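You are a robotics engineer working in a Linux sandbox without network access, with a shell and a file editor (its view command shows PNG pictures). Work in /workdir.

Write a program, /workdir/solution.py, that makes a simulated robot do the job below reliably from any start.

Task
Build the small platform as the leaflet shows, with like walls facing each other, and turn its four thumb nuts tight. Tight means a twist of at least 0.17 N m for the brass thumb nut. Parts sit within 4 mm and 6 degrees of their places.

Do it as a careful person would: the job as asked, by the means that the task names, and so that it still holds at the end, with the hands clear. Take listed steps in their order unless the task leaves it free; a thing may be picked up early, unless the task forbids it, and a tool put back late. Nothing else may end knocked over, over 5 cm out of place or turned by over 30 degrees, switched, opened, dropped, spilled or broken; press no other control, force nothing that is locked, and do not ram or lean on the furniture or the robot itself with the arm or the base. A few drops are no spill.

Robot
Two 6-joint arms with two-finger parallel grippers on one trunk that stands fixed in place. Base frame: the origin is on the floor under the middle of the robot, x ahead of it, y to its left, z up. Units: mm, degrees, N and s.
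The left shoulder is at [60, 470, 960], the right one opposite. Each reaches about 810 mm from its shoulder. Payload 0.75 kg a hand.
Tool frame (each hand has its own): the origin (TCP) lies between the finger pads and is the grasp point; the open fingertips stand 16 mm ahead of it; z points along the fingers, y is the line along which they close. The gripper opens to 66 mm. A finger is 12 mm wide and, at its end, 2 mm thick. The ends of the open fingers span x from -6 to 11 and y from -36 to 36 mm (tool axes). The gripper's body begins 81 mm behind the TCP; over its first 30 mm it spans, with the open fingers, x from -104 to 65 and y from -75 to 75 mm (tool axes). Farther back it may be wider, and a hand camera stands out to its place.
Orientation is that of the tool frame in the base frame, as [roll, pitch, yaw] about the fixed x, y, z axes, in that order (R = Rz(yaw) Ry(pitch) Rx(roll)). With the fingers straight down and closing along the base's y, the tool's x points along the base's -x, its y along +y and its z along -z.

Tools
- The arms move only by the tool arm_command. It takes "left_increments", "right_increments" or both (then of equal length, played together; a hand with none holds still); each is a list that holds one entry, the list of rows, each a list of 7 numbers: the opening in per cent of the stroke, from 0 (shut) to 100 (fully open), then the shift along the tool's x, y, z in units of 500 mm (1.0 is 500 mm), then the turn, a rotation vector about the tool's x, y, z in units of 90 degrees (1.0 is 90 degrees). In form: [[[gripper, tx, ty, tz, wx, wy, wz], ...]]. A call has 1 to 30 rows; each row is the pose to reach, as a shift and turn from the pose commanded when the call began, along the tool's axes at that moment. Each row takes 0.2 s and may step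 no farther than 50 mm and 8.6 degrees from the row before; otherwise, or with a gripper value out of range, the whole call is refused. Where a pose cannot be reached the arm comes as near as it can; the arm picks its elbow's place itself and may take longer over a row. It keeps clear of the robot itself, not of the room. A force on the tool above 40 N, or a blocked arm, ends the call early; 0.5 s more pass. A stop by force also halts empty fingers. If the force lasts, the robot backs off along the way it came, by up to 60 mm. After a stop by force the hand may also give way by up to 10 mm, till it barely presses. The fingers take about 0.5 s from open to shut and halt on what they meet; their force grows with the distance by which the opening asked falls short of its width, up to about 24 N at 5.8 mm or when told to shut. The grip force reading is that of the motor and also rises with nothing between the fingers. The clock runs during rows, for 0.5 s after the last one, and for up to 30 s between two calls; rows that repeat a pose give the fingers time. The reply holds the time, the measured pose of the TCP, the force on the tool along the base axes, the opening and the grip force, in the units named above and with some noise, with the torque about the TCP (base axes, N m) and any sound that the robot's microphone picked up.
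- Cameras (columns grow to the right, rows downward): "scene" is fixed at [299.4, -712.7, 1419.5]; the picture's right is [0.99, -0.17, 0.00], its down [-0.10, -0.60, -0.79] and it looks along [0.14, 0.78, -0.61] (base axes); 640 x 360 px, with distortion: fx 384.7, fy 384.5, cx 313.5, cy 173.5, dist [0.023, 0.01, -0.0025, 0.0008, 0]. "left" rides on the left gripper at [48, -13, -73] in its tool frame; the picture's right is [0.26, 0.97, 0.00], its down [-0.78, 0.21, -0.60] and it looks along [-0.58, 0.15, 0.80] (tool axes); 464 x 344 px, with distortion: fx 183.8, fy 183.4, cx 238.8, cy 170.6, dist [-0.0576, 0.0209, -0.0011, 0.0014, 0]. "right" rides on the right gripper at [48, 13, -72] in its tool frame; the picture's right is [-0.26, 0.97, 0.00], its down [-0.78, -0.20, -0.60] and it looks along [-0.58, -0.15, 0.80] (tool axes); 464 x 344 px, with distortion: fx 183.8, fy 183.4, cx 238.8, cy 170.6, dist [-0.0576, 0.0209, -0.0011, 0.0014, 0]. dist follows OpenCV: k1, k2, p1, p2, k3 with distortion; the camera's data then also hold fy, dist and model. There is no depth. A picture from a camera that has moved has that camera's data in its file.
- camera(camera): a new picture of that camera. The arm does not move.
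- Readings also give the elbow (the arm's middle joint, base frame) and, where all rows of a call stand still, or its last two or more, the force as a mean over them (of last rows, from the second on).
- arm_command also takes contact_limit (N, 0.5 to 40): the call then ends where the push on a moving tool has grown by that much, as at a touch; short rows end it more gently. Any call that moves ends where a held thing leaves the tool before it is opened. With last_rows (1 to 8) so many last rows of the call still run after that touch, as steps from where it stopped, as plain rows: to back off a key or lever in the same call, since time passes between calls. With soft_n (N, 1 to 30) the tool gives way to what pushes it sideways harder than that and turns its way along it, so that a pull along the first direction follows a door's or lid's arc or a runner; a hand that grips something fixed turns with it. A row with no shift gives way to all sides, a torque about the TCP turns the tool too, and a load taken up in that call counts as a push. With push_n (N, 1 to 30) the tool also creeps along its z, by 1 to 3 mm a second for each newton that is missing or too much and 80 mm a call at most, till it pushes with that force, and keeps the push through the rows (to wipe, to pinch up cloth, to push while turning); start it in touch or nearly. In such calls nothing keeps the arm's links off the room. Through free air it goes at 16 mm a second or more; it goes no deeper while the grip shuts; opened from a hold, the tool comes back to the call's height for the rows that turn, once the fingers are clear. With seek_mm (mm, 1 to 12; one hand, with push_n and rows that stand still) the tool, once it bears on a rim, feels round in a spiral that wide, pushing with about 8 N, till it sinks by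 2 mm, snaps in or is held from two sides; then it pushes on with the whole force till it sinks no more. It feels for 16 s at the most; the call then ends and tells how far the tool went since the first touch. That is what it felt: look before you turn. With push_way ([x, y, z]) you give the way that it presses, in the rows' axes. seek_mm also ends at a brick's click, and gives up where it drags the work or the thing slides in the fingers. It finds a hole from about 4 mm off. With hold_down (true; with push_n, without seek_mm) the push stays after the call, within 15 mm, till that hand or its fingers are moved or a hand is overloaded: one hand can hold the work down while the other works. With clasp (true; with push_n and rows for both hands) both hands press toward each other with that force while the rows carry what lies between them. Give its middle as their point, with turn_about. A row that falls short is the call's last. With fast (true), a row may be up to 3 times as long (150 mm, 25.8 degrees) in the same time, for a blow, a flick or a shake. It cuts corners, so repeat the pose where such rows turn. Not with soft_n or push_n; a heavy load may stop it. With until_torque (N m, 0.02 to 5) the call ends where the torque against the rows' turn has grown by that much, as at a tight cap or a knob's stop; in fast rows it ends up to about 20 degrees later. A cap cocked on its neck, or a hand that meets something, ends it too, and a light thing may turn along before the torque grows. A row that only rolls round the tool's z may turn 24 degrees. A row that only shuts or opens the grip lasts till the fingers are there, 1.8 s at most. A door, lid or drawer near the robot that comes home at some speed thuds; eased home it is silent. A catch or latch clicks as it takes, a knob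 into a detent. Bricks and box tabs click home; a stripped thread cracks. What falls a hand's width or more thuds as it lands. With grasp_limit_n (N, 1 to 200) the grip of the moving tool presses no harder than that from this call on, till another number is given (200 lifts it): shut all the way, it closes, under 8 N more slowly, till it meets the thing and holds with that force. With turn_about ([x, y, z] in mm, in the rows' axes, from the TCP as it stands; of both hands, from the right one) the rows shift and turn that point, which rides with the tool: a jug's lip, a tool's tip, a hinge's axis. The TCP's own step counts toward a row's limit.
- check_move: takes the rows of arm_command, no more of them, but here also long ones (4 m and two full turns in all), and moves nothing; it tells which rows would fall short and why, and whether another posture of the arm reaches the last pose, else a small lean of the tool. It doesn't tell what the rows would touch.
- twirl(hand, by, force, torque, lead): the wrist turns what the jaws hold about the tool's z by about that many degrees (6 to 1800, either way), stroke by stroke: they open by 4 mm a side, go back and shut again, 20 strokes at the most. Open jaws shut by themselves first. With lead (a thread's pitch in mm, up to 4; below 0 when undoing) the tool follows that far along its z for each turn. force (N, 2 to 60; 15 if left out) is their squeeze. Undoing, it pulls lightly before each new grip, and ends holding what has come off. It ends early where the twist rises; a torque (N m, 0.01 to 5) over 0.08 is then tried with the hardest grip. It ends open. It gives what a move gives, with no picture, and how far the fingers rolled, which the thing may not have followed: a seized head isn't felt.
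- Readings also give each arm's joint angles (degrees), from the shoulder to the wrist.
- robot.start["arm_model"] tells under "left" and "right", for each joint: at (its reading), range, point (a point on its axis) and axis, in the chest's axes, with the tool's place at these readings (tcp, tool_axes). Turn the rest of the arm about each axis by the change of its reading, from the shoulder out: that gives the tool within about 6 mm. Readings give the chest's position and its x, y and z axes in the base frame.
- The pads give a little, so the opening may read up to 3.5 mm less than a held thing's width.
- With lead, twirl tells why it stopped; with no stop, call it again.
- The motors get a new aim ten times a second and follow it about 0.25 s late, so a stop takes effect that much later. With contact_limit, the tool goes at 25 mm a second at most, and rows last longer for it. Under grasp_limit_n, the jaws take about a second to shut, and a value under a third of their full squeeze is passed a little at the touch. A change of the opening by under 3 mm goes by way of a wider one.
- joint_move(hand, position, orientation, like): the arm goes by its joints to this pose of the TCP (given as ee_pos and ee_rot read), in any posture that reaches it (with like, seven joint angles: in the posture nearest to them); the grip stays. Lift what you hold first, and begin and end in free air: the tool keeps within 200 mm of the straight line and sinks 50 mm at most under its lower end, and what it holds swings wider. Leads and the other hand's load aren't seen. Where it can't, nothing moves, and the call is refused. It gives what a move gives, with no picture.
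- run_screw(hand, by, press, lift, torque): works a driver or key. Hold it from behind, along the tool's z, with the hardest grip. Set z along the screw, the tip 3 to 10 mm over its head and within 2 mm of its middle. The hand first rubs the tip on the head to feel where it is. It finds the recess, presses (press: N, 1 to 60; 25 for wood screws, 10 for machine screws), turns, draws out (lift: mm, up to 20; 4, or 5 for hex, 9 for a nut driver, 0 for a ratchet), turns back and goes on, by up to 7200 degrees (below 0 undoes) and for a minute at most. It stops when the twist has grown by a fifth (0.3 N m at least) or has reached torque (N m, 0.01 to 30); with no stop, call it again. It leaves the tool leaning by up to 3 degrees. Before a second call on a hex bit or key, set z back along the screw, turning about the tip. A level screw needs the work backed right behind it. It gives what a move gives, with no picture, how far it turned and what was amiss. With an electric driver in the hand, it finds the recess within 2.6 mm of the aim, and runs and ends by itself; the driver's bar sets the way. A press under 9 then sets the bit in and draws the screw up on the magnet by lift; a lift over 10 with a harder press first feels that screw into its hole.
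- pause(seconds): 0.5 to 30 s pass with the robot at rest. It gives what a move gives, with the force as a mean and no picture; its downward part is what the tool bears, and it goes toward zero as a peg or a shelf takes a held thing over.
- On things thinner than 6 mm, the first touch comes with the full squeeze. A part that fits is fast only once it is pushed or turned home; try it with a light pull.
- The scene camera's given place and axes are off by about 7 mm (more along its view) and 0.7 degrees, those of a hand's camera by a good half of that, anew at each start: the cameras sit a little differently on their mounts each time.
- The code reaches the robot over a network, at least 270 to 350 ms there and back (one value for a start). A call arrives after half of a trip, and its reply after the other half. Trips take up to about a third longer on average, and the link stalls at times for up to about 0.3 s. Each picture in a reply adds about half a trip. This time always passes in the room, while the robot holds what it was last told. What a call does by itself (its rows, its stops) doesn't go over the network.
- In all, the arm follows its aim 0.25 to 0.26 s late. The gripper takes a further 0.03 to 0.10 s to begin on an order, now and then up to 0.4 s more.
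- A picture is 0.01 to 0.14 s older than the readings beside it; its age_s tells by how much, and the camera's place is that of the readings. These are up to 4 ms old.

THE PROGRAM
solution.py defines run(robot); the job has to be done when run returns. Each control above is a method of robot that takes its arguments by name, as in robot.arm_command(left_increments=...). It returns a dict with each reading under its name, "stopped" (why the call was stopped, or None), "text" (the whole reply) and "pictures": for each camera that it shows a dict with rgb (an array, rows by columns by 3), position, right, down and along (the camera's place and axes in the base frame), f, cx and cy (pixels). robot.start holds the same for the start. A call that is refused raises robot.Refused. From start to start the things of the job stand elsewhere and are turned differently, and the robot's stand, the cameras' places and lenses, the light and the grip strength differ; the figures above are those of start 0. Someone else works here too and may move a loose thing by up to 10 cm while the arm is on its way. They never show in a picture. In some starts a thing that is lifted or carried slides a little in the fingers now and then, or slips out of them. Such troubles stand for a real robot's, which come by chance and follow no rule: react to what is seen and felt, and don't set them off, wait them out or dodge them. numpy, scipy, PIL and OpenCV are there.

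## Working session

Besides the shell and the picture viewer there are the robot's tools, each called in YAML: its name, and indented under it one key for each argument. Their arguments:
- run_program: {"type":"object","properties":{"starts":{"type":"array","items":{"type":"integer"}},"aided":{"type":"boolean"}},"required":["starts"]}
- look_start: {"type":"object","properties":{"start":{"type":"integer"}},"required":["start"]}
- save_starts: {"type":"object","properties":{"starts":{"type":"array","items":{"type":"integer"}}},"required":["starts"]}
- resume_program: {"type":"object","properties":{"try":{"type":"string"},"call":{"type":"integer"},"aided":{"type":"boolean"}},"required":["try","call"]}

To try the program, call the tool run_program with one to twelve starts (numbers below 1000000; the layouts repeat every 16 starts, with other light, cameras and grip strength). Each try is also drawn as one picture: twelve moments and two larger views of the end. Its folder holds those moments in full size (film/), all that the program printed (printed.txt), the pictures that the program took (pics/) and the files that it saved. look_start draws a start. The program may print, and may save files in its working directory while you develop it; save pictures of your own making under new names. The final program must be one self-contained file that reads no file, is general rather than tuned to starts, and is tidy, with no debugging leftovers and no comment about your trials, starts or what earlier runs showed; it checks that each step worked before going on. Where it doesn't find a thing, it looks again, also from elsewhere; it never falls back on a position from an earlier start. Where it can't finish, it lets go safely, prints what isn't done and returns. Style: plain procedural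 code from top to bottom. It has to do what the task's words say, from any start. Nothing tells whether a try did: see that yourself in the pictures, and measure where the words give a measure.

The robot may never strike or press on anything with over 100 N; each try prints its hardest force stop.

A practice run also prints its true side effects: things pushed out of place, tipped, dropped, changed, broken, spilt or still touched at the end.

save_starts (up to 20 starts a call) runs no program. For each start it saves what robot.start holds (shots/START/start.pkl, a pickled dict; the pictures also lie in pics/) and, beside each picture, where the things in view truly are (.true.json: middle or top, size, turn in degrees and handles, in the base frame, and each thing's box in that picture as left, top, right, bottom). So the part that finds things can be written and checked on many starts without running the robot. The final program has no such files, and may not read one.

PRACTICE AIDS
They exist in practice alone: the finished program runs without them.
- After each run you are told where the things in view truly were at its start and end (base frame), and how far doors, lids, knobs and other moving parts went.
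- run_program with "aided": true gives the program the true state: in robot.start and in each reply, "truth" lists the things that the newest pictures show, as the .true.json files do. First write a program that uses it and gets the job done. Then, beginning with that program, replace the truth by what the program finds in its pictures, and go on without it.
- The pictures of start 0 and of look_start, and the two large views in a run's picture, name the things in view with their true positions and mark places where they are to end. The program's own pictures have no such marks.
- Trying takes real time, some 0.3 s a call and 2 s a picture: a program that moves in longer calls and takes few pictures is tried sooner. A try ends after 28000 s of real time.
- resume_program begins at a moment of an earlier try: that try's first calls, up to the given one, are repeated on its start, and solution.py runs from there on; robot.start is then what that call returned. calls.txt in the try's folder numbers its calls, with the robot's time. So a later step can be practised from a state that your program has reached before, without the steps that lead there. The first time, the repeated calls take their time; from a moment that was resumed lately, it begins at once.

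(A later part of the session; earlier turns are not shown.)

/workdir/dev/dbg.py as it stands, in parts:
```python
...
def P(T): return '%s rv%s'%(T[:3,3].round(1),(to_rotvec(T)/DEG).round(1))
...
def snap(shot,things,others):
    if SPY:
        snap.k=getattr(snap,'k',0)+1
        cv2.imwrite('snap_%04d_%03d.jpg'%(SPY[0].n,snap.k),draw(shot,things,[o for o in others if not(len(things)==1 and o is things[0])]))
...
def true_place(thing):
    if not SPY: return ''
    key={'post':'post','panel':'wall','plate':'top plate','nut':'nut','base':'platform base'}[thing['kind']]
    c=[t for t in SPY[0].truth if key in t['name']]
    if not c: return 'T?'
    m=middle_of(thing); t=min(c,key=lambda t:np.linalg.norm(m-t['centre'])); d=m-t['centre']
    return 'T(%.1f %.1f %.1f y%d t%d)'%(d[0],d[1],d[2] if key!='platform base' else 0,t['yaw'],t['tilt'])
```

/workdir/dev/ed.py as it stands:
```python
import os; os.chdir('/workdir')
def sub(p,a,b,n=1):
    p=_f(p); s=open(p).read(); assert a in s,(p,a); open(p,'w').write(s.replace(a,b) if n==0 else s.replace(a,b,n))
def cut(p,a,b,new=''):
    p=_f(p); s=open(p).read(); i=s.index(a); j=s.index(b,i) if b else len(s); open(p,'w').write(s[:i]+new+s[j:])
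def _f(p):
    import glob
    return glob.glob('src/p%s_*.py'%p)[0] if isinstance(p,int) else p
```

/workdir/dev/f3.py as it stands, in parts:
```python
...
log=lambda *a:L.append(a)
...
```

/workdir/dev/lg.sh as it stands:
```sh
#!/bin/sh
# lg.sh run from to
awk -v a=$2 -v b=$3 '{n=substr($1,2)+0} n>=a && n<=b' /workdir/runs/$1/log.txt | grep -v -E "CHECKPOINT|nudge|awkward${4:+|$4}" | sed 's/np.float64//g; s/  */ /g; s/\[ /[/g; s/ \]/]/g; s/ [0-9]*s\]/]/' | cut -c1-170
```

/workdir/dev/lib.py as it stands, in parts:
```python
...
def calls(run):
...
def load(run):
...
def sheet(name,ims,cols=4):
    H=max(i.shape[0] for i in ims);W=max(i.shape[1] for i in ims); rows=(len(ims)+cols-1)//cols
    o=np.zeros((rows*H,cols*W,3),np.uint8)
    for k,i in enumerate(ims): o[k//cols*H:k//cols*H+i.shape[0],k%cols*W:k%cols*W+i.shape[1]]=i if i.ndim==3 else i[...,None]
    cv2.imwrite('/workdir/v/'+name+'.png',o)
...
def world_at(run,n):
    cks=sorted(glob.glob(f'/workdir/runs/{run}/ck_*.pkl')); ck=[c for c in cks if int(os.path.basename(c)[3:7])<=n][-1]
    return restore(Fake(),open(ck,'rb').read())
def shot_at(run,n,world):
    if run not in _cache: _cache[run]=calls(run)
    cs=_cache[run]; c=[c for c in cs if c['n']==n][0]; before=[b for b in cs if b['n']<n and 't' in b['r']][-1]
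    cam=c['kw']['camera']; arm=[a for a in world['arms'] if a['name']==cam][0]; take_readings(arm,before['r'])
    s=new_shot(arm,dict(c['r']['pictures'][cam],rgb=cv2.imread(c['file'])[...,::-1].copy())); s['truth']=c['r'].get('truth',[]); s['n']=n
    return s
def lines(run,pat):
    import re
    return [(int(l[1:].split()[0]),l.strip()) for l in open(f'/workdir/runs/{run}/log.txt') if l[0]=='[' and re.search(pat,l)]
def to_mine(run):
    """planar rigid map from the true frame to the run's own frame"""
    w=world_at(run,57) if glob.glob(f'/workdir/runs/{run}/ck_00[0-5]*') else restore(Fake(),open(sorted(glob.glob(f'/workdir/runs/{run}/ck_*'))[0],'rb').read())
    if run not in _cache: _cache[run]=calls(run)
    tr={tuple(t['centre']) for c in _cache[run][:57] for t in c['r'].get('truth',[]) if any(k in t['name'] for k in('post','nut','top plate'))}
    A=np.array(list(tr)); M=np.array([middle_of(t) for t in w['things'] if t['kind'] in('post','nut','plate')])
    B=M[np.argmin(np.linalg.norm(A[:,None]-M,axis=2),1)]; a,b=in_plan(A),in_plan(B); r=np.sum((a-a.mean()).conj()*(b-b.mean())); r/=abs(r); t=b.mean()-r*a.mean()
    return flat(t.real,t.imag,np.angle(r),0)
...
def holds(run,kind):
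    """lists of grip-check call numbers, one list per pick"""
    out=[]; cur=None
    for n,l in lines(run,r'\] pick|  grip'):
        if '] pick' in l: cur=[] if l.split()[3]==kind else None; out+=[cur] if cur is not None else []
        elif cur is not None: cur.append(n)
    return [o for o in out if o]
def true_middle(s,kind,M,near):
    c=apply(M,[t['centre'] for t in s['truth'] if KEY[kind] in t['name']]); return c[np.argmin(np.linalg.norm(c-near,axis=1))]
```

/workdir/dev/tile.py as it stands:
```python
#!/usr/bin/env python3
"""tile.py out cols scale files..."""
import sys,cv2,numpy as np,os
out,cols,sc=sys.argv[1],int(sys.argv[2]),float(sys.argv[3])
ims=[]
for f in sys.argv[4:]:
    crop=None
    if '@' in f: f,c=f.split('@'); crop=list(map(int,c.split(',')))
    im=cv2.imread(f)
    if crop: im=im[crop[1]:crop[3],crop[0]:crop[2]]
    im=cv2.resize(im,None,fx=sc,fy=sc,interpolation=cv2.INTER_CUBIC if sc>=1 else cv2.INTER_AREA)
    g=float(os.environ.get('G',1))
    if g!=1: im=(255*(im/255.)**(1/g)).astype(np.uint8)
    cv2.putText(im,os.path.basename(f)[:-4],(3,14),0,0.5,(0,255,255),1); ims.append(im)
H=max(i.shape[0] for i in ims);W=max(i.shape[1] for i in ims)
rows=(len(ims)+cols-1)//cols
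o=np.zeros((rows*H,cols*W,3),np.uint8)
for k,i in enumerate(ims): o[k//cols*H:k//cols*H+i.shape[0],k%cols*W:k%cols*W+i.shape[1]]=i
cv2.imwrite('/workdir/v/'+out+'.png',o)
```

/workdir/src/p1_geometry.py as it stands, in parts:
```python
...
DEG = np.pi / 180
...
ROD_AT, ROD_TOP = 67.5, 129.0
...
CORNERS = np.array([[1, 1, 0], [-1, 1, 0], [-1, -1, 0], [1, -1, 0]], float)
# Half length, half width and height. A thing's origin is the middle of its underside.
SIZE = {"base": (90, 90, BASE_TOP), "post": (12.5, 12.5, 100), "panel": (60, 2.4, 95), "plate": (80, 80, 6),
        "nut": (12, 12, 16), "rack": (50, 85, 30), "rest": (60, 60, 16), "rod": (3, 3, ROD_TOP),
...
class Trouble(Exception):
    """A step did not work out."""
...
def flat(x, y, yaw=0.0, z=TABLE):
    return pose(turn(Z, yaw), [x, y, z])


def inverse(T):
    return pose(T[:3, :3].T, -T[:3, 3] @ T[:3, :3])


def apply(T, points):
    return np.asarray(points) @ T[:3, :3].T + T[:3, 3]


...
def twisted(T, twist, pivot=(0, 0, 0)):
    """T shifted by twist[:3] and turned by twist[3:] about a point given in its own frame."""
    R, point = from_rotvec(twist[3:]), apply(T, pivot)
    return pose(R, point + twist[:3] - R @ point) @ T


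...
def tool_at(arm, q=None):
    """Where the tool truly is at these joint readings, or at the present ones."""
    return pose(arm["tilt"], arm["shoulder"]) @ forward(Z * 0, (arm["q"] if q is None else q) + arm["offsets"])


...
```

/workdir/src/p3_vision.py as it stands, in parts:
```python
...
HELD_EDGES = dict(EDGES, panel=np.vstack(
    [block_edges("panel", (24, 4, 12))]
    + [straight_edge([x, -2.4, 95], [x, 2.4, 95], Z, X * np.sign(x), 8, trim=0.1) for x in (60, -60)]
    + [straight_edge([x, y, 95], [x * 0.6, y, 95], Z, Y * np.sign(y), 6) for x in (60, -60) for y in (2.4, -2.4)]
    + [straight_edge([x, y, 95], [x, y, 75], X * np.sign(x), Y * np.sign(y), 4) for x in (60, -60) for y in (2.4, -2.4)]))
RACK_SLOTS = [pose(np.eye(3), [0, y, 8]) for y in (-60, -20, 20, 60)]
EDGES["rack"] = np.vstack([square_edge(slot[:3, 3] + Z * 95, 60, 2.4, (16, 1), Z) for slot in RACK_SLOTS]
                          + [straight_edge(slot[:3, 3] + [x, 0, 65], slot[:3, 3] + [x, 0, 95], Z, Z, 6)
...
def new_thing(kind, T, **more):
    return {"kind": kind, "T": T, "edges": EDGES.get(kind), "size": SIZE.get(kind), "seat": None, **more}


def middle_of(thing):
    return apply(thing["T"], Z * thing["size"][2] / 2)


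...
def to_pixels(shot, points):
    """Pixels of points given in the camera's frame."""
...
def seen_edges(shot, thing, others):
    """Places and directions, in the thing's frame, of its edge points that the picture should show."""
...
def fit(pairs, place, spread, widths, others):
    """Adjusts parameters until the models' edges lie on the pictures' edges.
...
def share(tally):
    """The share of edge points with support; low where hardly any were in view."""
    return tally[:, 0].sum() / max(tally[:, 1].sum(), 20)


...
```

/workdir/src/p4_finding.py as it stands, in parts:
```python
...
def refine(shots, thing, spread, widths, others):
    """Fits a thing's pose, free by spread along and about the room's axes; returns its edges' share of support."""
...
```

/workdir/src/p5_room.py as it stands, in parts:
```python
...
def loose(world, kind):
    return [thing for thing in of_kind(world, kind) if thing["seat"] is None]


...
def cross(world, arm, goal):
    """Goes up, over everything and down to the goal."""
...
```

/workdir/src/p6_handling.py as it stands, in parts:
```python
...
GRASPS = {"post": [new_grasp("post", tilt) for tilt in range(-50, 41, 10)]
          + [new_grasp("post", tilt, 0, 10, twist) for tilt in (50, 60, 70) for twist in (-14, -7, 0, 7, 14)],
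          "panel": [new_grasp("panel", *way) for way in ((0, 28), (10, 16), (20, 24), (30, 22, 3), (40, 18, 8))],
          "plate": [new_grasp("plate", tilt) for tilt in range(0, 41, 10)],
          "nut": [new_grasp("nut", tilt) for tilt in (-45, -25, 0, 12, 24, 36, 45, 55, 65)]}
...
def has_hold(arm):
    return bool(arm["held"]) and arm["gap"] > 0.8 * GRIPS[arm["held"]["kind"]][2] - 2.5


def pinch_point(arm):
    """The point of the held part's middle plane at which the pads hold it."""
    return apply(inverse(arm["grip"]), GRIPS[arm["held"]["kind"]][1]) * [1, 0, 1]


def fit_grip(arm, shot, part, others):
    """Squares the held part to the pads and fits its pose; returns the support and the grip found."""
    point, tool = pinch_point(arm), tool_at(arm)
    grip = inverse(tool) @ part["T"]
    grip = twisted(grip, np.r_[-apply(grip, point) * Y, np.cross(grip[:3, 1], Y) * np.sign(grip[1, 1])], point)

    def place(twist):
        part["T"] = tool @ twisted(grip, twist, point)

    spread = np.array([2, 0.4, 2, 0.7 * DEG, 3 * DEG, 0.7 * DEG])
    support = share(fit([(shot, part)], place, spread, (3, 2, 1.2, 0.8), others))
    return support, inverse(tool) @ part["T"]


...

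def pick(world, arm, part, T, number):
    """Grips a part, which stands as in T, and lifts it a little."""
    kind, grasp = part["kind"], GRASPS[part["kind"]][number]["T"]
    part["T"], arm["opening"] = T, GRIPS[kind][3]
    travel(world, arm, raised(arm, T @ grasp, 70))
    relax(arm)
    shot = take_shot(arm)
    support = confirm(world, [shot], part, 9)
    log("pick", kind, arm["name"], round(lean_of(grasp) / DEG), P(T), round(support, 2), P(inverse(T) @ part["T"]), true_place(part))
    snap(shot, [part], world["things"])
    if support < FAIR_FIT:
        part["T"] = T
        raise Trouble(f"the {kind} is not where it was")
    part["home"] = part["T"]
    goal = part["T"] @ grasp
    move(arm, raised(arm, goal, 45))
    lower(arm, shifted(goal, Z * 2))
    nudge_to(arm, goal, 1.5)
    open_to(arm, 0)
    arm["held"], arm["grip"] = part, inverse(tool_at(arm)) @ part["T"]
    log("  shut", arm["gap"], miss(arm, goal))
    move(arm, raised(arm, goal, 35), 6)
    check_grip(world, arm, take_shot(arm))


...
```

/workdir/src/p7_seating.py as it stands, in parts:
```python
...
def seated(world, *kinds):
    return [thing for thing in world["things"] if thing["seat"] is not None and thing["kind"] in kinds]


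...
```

```bash
cd /workdir && python3 - <<'EOF'
exec(open('/workdir/dev/ed.py').read())
cut(6,'def fit_grip','def pick(','''def fit_grip(arm, shot, part, others, grip, widths):
    """Fits the held part's pose near this grip, once squared to the pads; returns the support and the grip found."""
    point, tool = pinch_point(arm), tool_at(arm)
    grip = twisted(grip, np.r_[-apply(grip, point) * Y, np.cross(grip[:3, 1], Y) * np.sign(grip[1, 1])], point)

    def place(twist):
        part["T"] = tool @ twisted(grip, twist, point)

    spread = np.array([2, 0.4, 2, 0.7 * DEG, 3 * DEG, 0.7 * DEG])
    return share(fit([(shot, part)], place, spread, widths, others)), inverse(tool) @ part["T"]


def check_grip(world, arm, shot):
    """Measures how the part sits in the fingers, seeking wider and wider if it has slid or turned there."""
    kind, tool, others = arm["held"]["kind"], tool_at(arm), seated(world, "post")
    if not has_hold(arm):
        raise Trouble(f"the {kind} is not in the fingers")
    part = dict(arm["held"], edges=HELD_EDGES[kind])
    if len(seen_edges(shot, part, others)[0]) < 0.6 * len(seen_edges(shot, part, [])[0]):
        return
    support, grip = fit_grip(arm, shot, part, others, arm["grip"], (3, 2, 1.2, 0.8))
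    trace = [round(support, 2)]
    for enough, shifts, angles in ((0.88, [0], (-5, 0, 5)), (0.72, (-4, 0, 4), range(-36, 37, 8))):
        if support < enough:
            slips = [np.r_[x, 0, z, 0, angle * DEG, 0] for x in shifts for z in range(-4, 21, 4) for angle in angles]
            rough = [fit_grip(arm, shot, part, others, twisted(arm["grip"], slip, pinch_point(arm)), (4, 2.5, 1.2))
                     for slip in slips]
            other = max((fit_grip(arm, shot, part, others, near, (2, 1.2, 0.8))
                         for _, near in sorted(rough, key=lambda result: -result[0])[:4]), key=lambda result: result[0])
            trace.append(round(other[0], 2))
            if other[0] > support + 0.04:
                support, grip = other
    log("  grip", *trace, P(inverse(arm["grip"]) @ grip), "gap", arm["gap"], true_place(dict(part, T=tool @ grip)))
    arm["grip"], arm["held"]["T"] = grip, tool @ grip
    snap(shot, [dict(part, T=tool @ grip)], others)
    if support < 0.4:
        raise Trouble(f"the {kind} is not in the fingers as it should be")


''')
EOF
time python3 dev/f3.py panel 2>&1 | sed 's/np.float64//g' | cut -c1-700 & python3 dev/f3.py nut 2>&1 | sed 's/np.float64//g' | cut -c1-700 >/tmp/nut.txt; wait; cat /tmp/nut.txt
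```

```text
  slide 0 329 [  0.25 -13.26   9.61] 4.7 0.8 ((0.41), (0.7), (0.76))
  slide 0 371 [  2.61  -1.76 -10.56] 4.8 0.86 ((0.48), (0.77), '[-15.3   0.4  -2. ] rv[ 0.3  9.3 -0.4]')
  slide 0 540 [ -4.65 -19.16 -18.69] 16.2 0.91 ((0.26), (0.71), (0.71))
  slide 0 572 [ 0.82 -9.43 -1.93] 4.3 0.71 ((0.82), (0.9), '[-4.3  0.2 -7.9] rv[ 0.3  2.2 -0. ]')
  slide 0 575 [ 2.73 -3.23  1.41] 4.6 0.85 ((0.93), '[ 1.1  0.6 -0.8] rv[ 0.5 -0.9  0. ]', 'gap')
  slide 1 320 [ 1.08 -6.87  1.42] 5.6 0.75 ((0.75), (0.77), '[ 0.3 -0.8 -3.6] rv[-0.3 -0.1  0.6]')
  slide 1 350 [-1.31  2.24 11.76] 5.2 0.95 ((0.43), (0.78), '[13.3  0.6  3.4] rv[ 0.1 -9.7 -0. ]')
  slide 1 353 [ 2.99 -5.71  6.06] 5.5 0.9 ((0.68), (0.86), '[ 7.9 -0.8 -4.2] rv[-0.7 -3.8  0.6]')
  slide 1 387 [ -0.63 -14.32   7.84] 4.0 0.9 ((0.53), (0.9), '[ 10.4  -0.4 -11.9] rv[-0.3 -6.2  0.5]')
  slide 2 372 [ -0.87 -15.04  26.09] 14.9 0.89 ((0.47), (0.6), (0.79))
  slide 3 660 [-2.8   0.05  3.96] 3.1 0.69 ((0.44), (0.55), (0.7))
  slide 4 383 [-0.33 -6.53 13.1 ] 3.2 0.74 ((0.53), (0.52), (0.77))
  slide 4 585 [ 1.58 -5.94  1.13] 3.5 0.91 ((0.9), '[ 3.8  0.2 -2.1] rv[ 0.3 -1.4  0.5]', 'gap')
  slide 4 707 [-2.85 -5.35 -8.53] 7.2 0.89 ((0.69), (0.78), '[-8.  -0.2 -7.1] rv[-0.2  5.3 -0.6]')
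  slide 5 400 [ -0.58 -13.15 -12.74] 15.9 0.88 ((0.46), (0.86), '[-7.4 -0.7 -9.4] rv[-0.4  7.1 -0.6]')
  slide 9 325 [  1.23   3.14 -22.11] 6.0 0.78 ((0.39), (0.54), (0.73))
  slide 13 429 [ 3.29 -5.25 -2.34] 22.6 0.63 ((0.55), (0.59), (0.65))
  slide 13 559 [-0.95 -3.19 -9.95] 3.4 0.84 ((0.54), (0.71), (0.87))
  slide 13 693 [ 1.61 -7.5  41.94] 3.8 0.83 ((0.45), (0.52), (0.85))
  slide 13 696 [ -0.95 -10.3   -5.17] 3.6 0.7 ((0.31), (0.67), (0.62))
189 mean [ 0.24  0.08 -0.28] sd [0.75 0.51 0.81] support [0.58 0.66 0.76 0.88]
[(0, 572, [4.2, -0.1, -1.9], (0.71)), (0, 575, [4.2, -1.5, -1.5], (0.85)), (1, 242, [-1.0, 0.3, 3.3], (0.61))]
slides 70 [ 0.88  5.55 22.58]
  slide 0 657 [ -1.86  -7.66 -18.69] 9.8 0.94 ((0.53), (0.75), '[ -1.8   0.2 -11.9] rv[-0.2  3.7  0.1]')
  slide 2 689 [-1.02  1.32  8.72] 3.8 0.49 ((0.74), (0.76), '[-0.2 -0.2  0.7] rv[ 0.   1.7 -0.1]')
166 mean [0.22 0.   0.19] sd [0.61 0.51 1.47] support [0.65 0.81 0.93 0.97]
[(2, 689, [-0.2, -0.2, -4.5], (0.49)), (2, 692, [0.1, -1.0, -3.9], (0.8)), (2, 699, [0.6, -0.7, -4.7], (0.79)), (2, 702, [-0.0, 0.1, -4.7], (0.89)), (2, 705, [1.0, -1.0, -5.5], (0.85)), (2, 712, [1.6, -0.8, -6.3], (0.74)), (2, 714, [1.7, -0.8, -7.8], (0.73)), (2, 716, [1.7, -1.0, -7.3], (0.78))]
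slides 66 [0.7  1.92 9.84]
real	2m43.281s
user	2m42.617s
sys	0m0.865s
```

```bash
cd /workdir && python3 - <<'EOF'
import json
d=json.load(open('shots/9/pics/000_scene.true.json')); d=d['things'] if isinstance(d,dict) else d
print({t['name']:t.get('size') for t in d})
EOF
cat > dev/f4.py <<'EOF'
exec(open('/workdir/dev/lib.py').read())
log=lambda *a:None
data=[]
for st in (0,2,3,4,5,9,13):
    run='024_start%d'%st; M=to_mine(run)
    for ns in holds(run,'panel')[:4]:
        w=world_at(run,ns[0]); s=shot_at(run,ns[0],w); arm=s['arm']; T=tool_at(arm)
        part=loose(w,'panel')[0]; arm['held'],arm['grip']=part,inverse(GRASPS['panel'][1]['T'])
        for n in ns[:2]:
            s=shot_at(run,n,w); p=dict(part,edges=HELD_EDGES['panel']); _,arm['grip']=fit_grip(arm,s,p,[],arm['grip'],(3,2,1.2,.8))
            data.append((s,p['T'],true_middle(s,'panel',M,middle_of(p))))
for h,y in [(95,2.4),(94,2.4),(94,2.25),(94,2.5),(94,2.6)]:
    R=[]
    for s,T,m in data:
        e=HELD_EDGES['panel'].copy(); e[:,1]*=y/2.4; e[:,2]*=h/95
        t=new_thing('panel',T@flat(0,0,0,95-h),edges=e,size=(60,y,h))
        for _ in range(3): b=refine([s],t,[2,2,2,DEG,DEG,DEG],(1.2,.8),[])
        R.append(np.r_[b,(middle_of(t)-m)@T[:3,:3]])
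    print(h,y,np.mean(R,0).round(3).tolist(),np.std(R,0)[1:])
EOF
python3 dev/f4.py
```

```text
{'platform base': [180.0, 180.0, 129.0], 'slotted post': [25.0, 25.0, 100.0], 'white wall panel': [120.0, 5.0, 95.0], 'black wall panel': [120.0, 5.0, 95.0], 'top plate': [160.0, 160.0, 6.0], 'brass thumb nut': [24.0, 24.0, 16.0], 'panel rack': [170.0, 100.0, 30.0], 'leaflet': [420.0, 193.0, 265.0]}
95 2.4 [0.797, 0.265, -0.223, 0.937] [1.38 0.55 1.24]
94 2.4 [0.797, 0.224, -0.257, 1.429] [1.37 0.55 1.22]
94 2.25 [0.791, -0.046, -0.525, 2.891] [1.37 0.65 1.6 ]
94 2.5 [0.796, 0.434, -0.047, 0.312] [1.37 0.53 1.14]
94 2.6 [0.794, 0.633, 0.17, -0.814] [1.32 0.54 1.21]
```

```bash
cd /workdir && sed -i 's/"panel": (60, 2.4, 95)/"panel": (60, 2.5, 95)/' src/p1_geometry.py && sed -i '/^HELD_EDGES/,/^RACK_SLOTS/s/2\.4/2.5/g; s/Z \* 95, 60, 2.4,/Z * 95, 60, 2.5,/' src/p3_vision.py && python3 - <<'EOF'
exec(open('/workdir/dev/lib.py').read())
for st in (0,1,2,3,9):
    run='024_start%d'%st; cs={c['n']:c for c in calls(run)}; fs=dict(lines(run,'  first|  second'))
    for ns in holds(run,'nut'):
        o=[]
        for n in ns:
            if n in fs:
                tr=cs[n]['r']['truth']; cam=cs[n]['kw']['camera']; p=cs[n-1]['r'][cam+'_ee_pos']
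                t=min([t for t in tr if 'nut' in t['name']],key=lambda t:np.linalg.norm(np.subtract(t['centre'],p))); b=[t for t in tr if 'base' in t['name']] or b0; b0=b
                rods=apply(flat(*b[0]['centre'][:2],b[0]['yaw']*DEG),CORNERS*ROD_AT); d=np.linalg.norm(rods[:,:2]-t['centre'][:2],axis=1).min()
                o.append('%s:%d,t%d,d%.0f'%(fs[n].split()[3],t['centre'][2]-877,t['tilt'],d))
        if o: print(st,' '.join(o))
EOF
```

```text
0 -3.0:-3,t2,d1 -5.3:-6,t1,d0
0 -4.9:-5,t0,d1 -5.3:-5,t1,d1
0 -3.8:1,t7,d2 -3.6:1,t7,d3
0 -1.8:0,t4,d8 -3.4:1,t4,d9 -7.9:-3,t6,d11 -7.9:-4,t5,d11
1 -0.9:1,t4,d4 -1.4:0,t5,d1 -1.7:-1,t4,d0 -4.8:-3,t6,d0 -5.7:-4,t5,d2
1 -4.7:-3,t4,d1 -5.2:-4,t5,d0
1 -2.1:0,t4,d2 -2.0:1,t4,d2 -1.5:0,t4,d3 -1.4:0,t4,d2 -2.1:0,t4,d3 -3.3:-2,t4,d2 -2.2:1,t4,d3 -2.2:1,t4,d2 -4.6:-2,t4,d1 -5.5:-3,t4,d2
1 -4.3:1,t8,d6 -4.1:1,t8,d7
2 -6.9:-5,t5,d1 -3.2:-1,t6,d1 -1.3:1,t6,d3 -1.5:1,t6,d3 -6.9:-5,t7,d1 -4.2:-2,t7,d1
2 -5.0:-6,t1,d0 -6.2:-7,t0,d0
2 -6.2:-7,t0,d1 -5.8:-7,t0,d1
2 -6.3:-3,t3,d11 -5.8:-3,t3,d10
2 -0.8:-2,t133,d8 -5.2:-5,t155,d4 -5.0:-5,t154,d4
3 -4.9:-5,t0,d1 -4.9:-5,t1,d1
3 -5.8:-7,t0,d1 -5.5:-7,t0,d1
3 -5.7:-6,t0,d1 -6.6:-7,t0,d1
3 -5.3:-6,t0,d1 -6.9:-7,t0,d1
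9 -4.1:-5,t2,d1 -5.8:-7,t0,d1
9 -4.0:-4,t1,d1 -4.2:-4,t2,d0
9 -3.3:-2,t3,d1 -4.7:-3,t4,d1
9 -4.2:-6,t1,d1 -5.3:-7,t0,d1
```

```bash
cd /workdir && python3 - <<'EOF'
exec(open('/workdir/dev/lib.py').read())
ims=[]
for st in range(16):
    d=json.load(open(f'shots/{st}/pics/000_scene.true.json')); d=d['things'] if isinstance(d,dict) else d
    t=[t for t in d if t['name']=='leaflet']; cam=json.load(open(f'shots/{st}/pics/000_scene.json')); im=cv2.imread(f'shots/{st}/pics/000_scene.png')
    if not t: continue
    t=t[0]; T=flat(*t['centre'][:2],(t['yaw']+90)*DEG)
    u,v=np.meshgrid(np.linspace(210,-210,360),np.linspace(1,0,250)); pts=apply(T,np.stack([-96+v*125,u,v*265],-1))
    R=np.array([cam['right'],cam['down'],cam['along']]); c=(pts-cam['position'])@R.T
    px=to_pixels(dict(dist=cam['dist'],focal=cam['f'],centre=np.array([cam['cx'],cam['cy']])),c).astype(np.float32)
    ims.append(cv2.remap(im,px,None,cv2.INTER_CUBIC))
sheet('t',ims,4)
EOF
```

```text
(no output)
```

View /workdir/v/t.png

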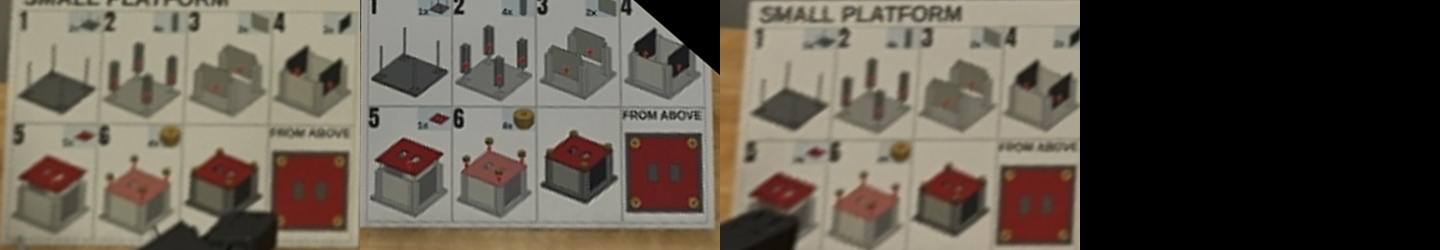

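```bash
cd /workdir && A=""; for s in 1 2 3 4 5 6 7 8 10 11 12 14 15; do A="$A shots/$s/pics/000_scene.png@250,0,560,190"; done; python3 dev/tile.py t 5 1 $A
```

```text
(no output)
```

View /workdir/v/t.png

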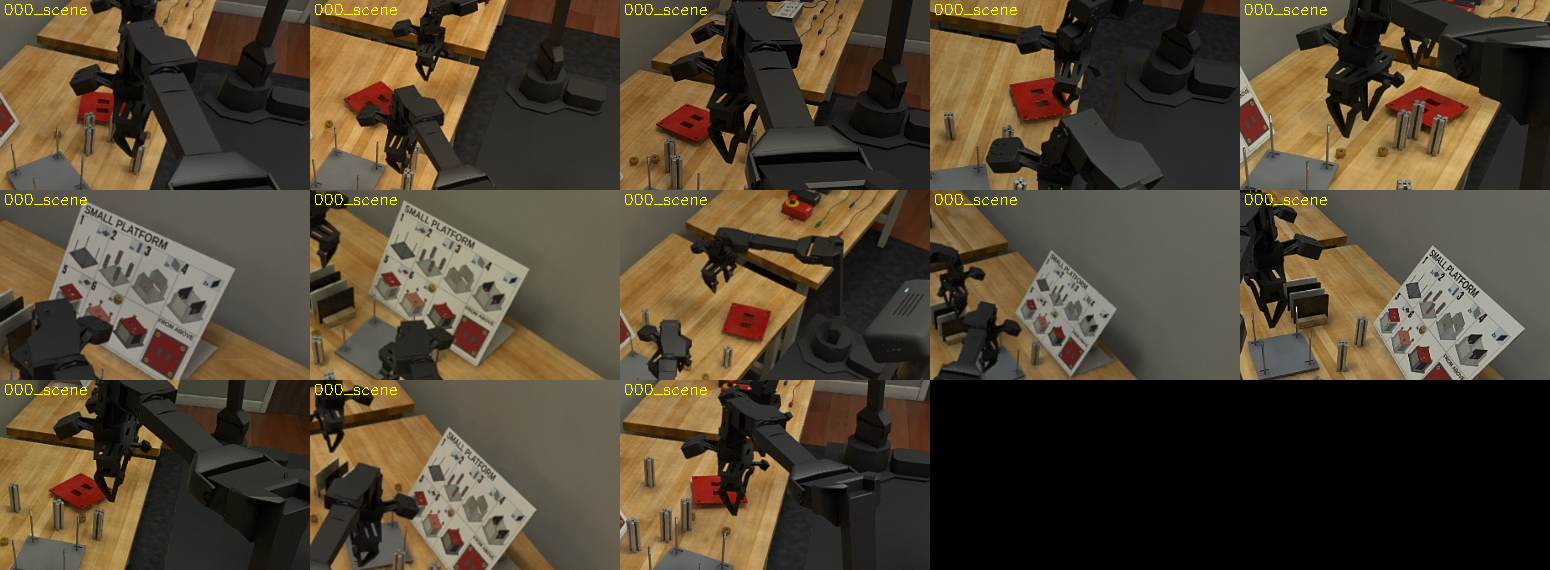

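```bash
cd /workdir; n=$(grep "pick post left 60" runs/024_start13/log.txt | head -1 | sed 's/\[\([0-9]*\).*/\1/'); dev/lg.sh 024_start13 $n $((n+22)) | head -12; dev/lg.sh 024_start2 250 258 | head;  grep -E "^\[25[0-8] .*nudge" runs/024_start2/log.txt | sed 's/  */ /g'; grep -B7 -m1 "TROUBLE something" runs/024_start0/log.txt | sed 's/  */ /g' | cut -c1-130
```

```text
[97] pick post left 60 [675.8 60.4 740.] rv[0. 0. 2.2] 0.89 [1.1 1. 0.] rv[0. 0. -0.1] T(-1.1 5.4 0.0 y-178 t0)
[104] shut 24.6 [-0.44 -0.21 -0.85]
[106] grip 0.86 [1.2 -0.3 0.1] rv[0.1 -0. -6.9] gap 24.6 T(-2.1 5.3 0.2 y175 t1)
[109] grip 0.84 [-1. -0.1 -0.4] rv[-0.1 0.8 -0.1] gap 24.6 T(-4.8 5.1 0.1 y79 t1)
[112] down 6 [-0.67 1.6 5.54] [-6. -1.4 1.3]
[113] down -3 [0.64 1.2 0.3] [-7.1 -0.2 4.5]
[114] grip 0.82 [-0.1 0. 0.] rv[-0. 0.2 -0.1] gap 24.6 T(-5.6 4.9 0.3 y80 t0)
[117] put [550. 380. 740.] rv[-0. -0. -100.2] stands 0.82 [1.9 0.9 0.] rv[0. 0. 0.4]
[117] plan post [(1.5), (1.5), (6.3), (6.9)]
[251] grip 0.6 0.65 [0.5 0.2 0.2] rv[0.2 -1.4 0.3] gap 24.4 T(0.2 -1.8 21.6 y-109 t1)
[251] base 94 0.82 [-0.2 -0.3 0.] rv[0. 0. 0.]
[258] TROUBLE in seat something is in the left hand's way
[254 578s] nudge [ 6.49 -4.99 16.87]
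[255 581s] nudge [ 6.4 -4.93 16.87]
[256 583s] nudge [ 6.39 -4.82 16.86]
[257 586s] nudge [ 6.45 -4.86 16.87]
[258 588s] nudge [ 6.3 -4.74 16.87]
[724 1628s] nudge [ 5.09 -4.65 19.79]
[725 1630s] STOPPED arm_command stopped in row 4 (left hand): the force on the tool changed by as much as was asked; the commanded
[725 1630s] TEXT stopped in row 4 (left hand): the force on the tool changed by as much as was asked; the commanded pose now lies 
[726 1631s] nudge [ 6.15 -5.91 19.3 ]
[727 1633s] STOPPED arm_command stopped in row 4 (left hand): the force on the tool changed by as much as was asked; the commanded
[727 1633s] TEXT stopped in row 4 (left hand): the force on the tool changed by as much as was asked; the commanded pose now lies 
[728 1634s] nudge [ 6.58 -6.09 19.29]
[728 1634s] TROUBLE something is in the left hand's way
```

```bash
cd /workdir; ls; wc -l src/*
```

```text
dev
pics
runs
shots
solution.py
src
src_ctx2
start0
v
  171 src/p1_geometry.py
  133 src/p2_motion.py
  339 src/p3_vision.py
  177 src/p4_finding.py
  258 src/p5_room.py
  222 src/p6_handling.py
  128 src/p7_seating.py
  227 src/p8_plan.py
  170 src/p9_job.py
 1825 total
```

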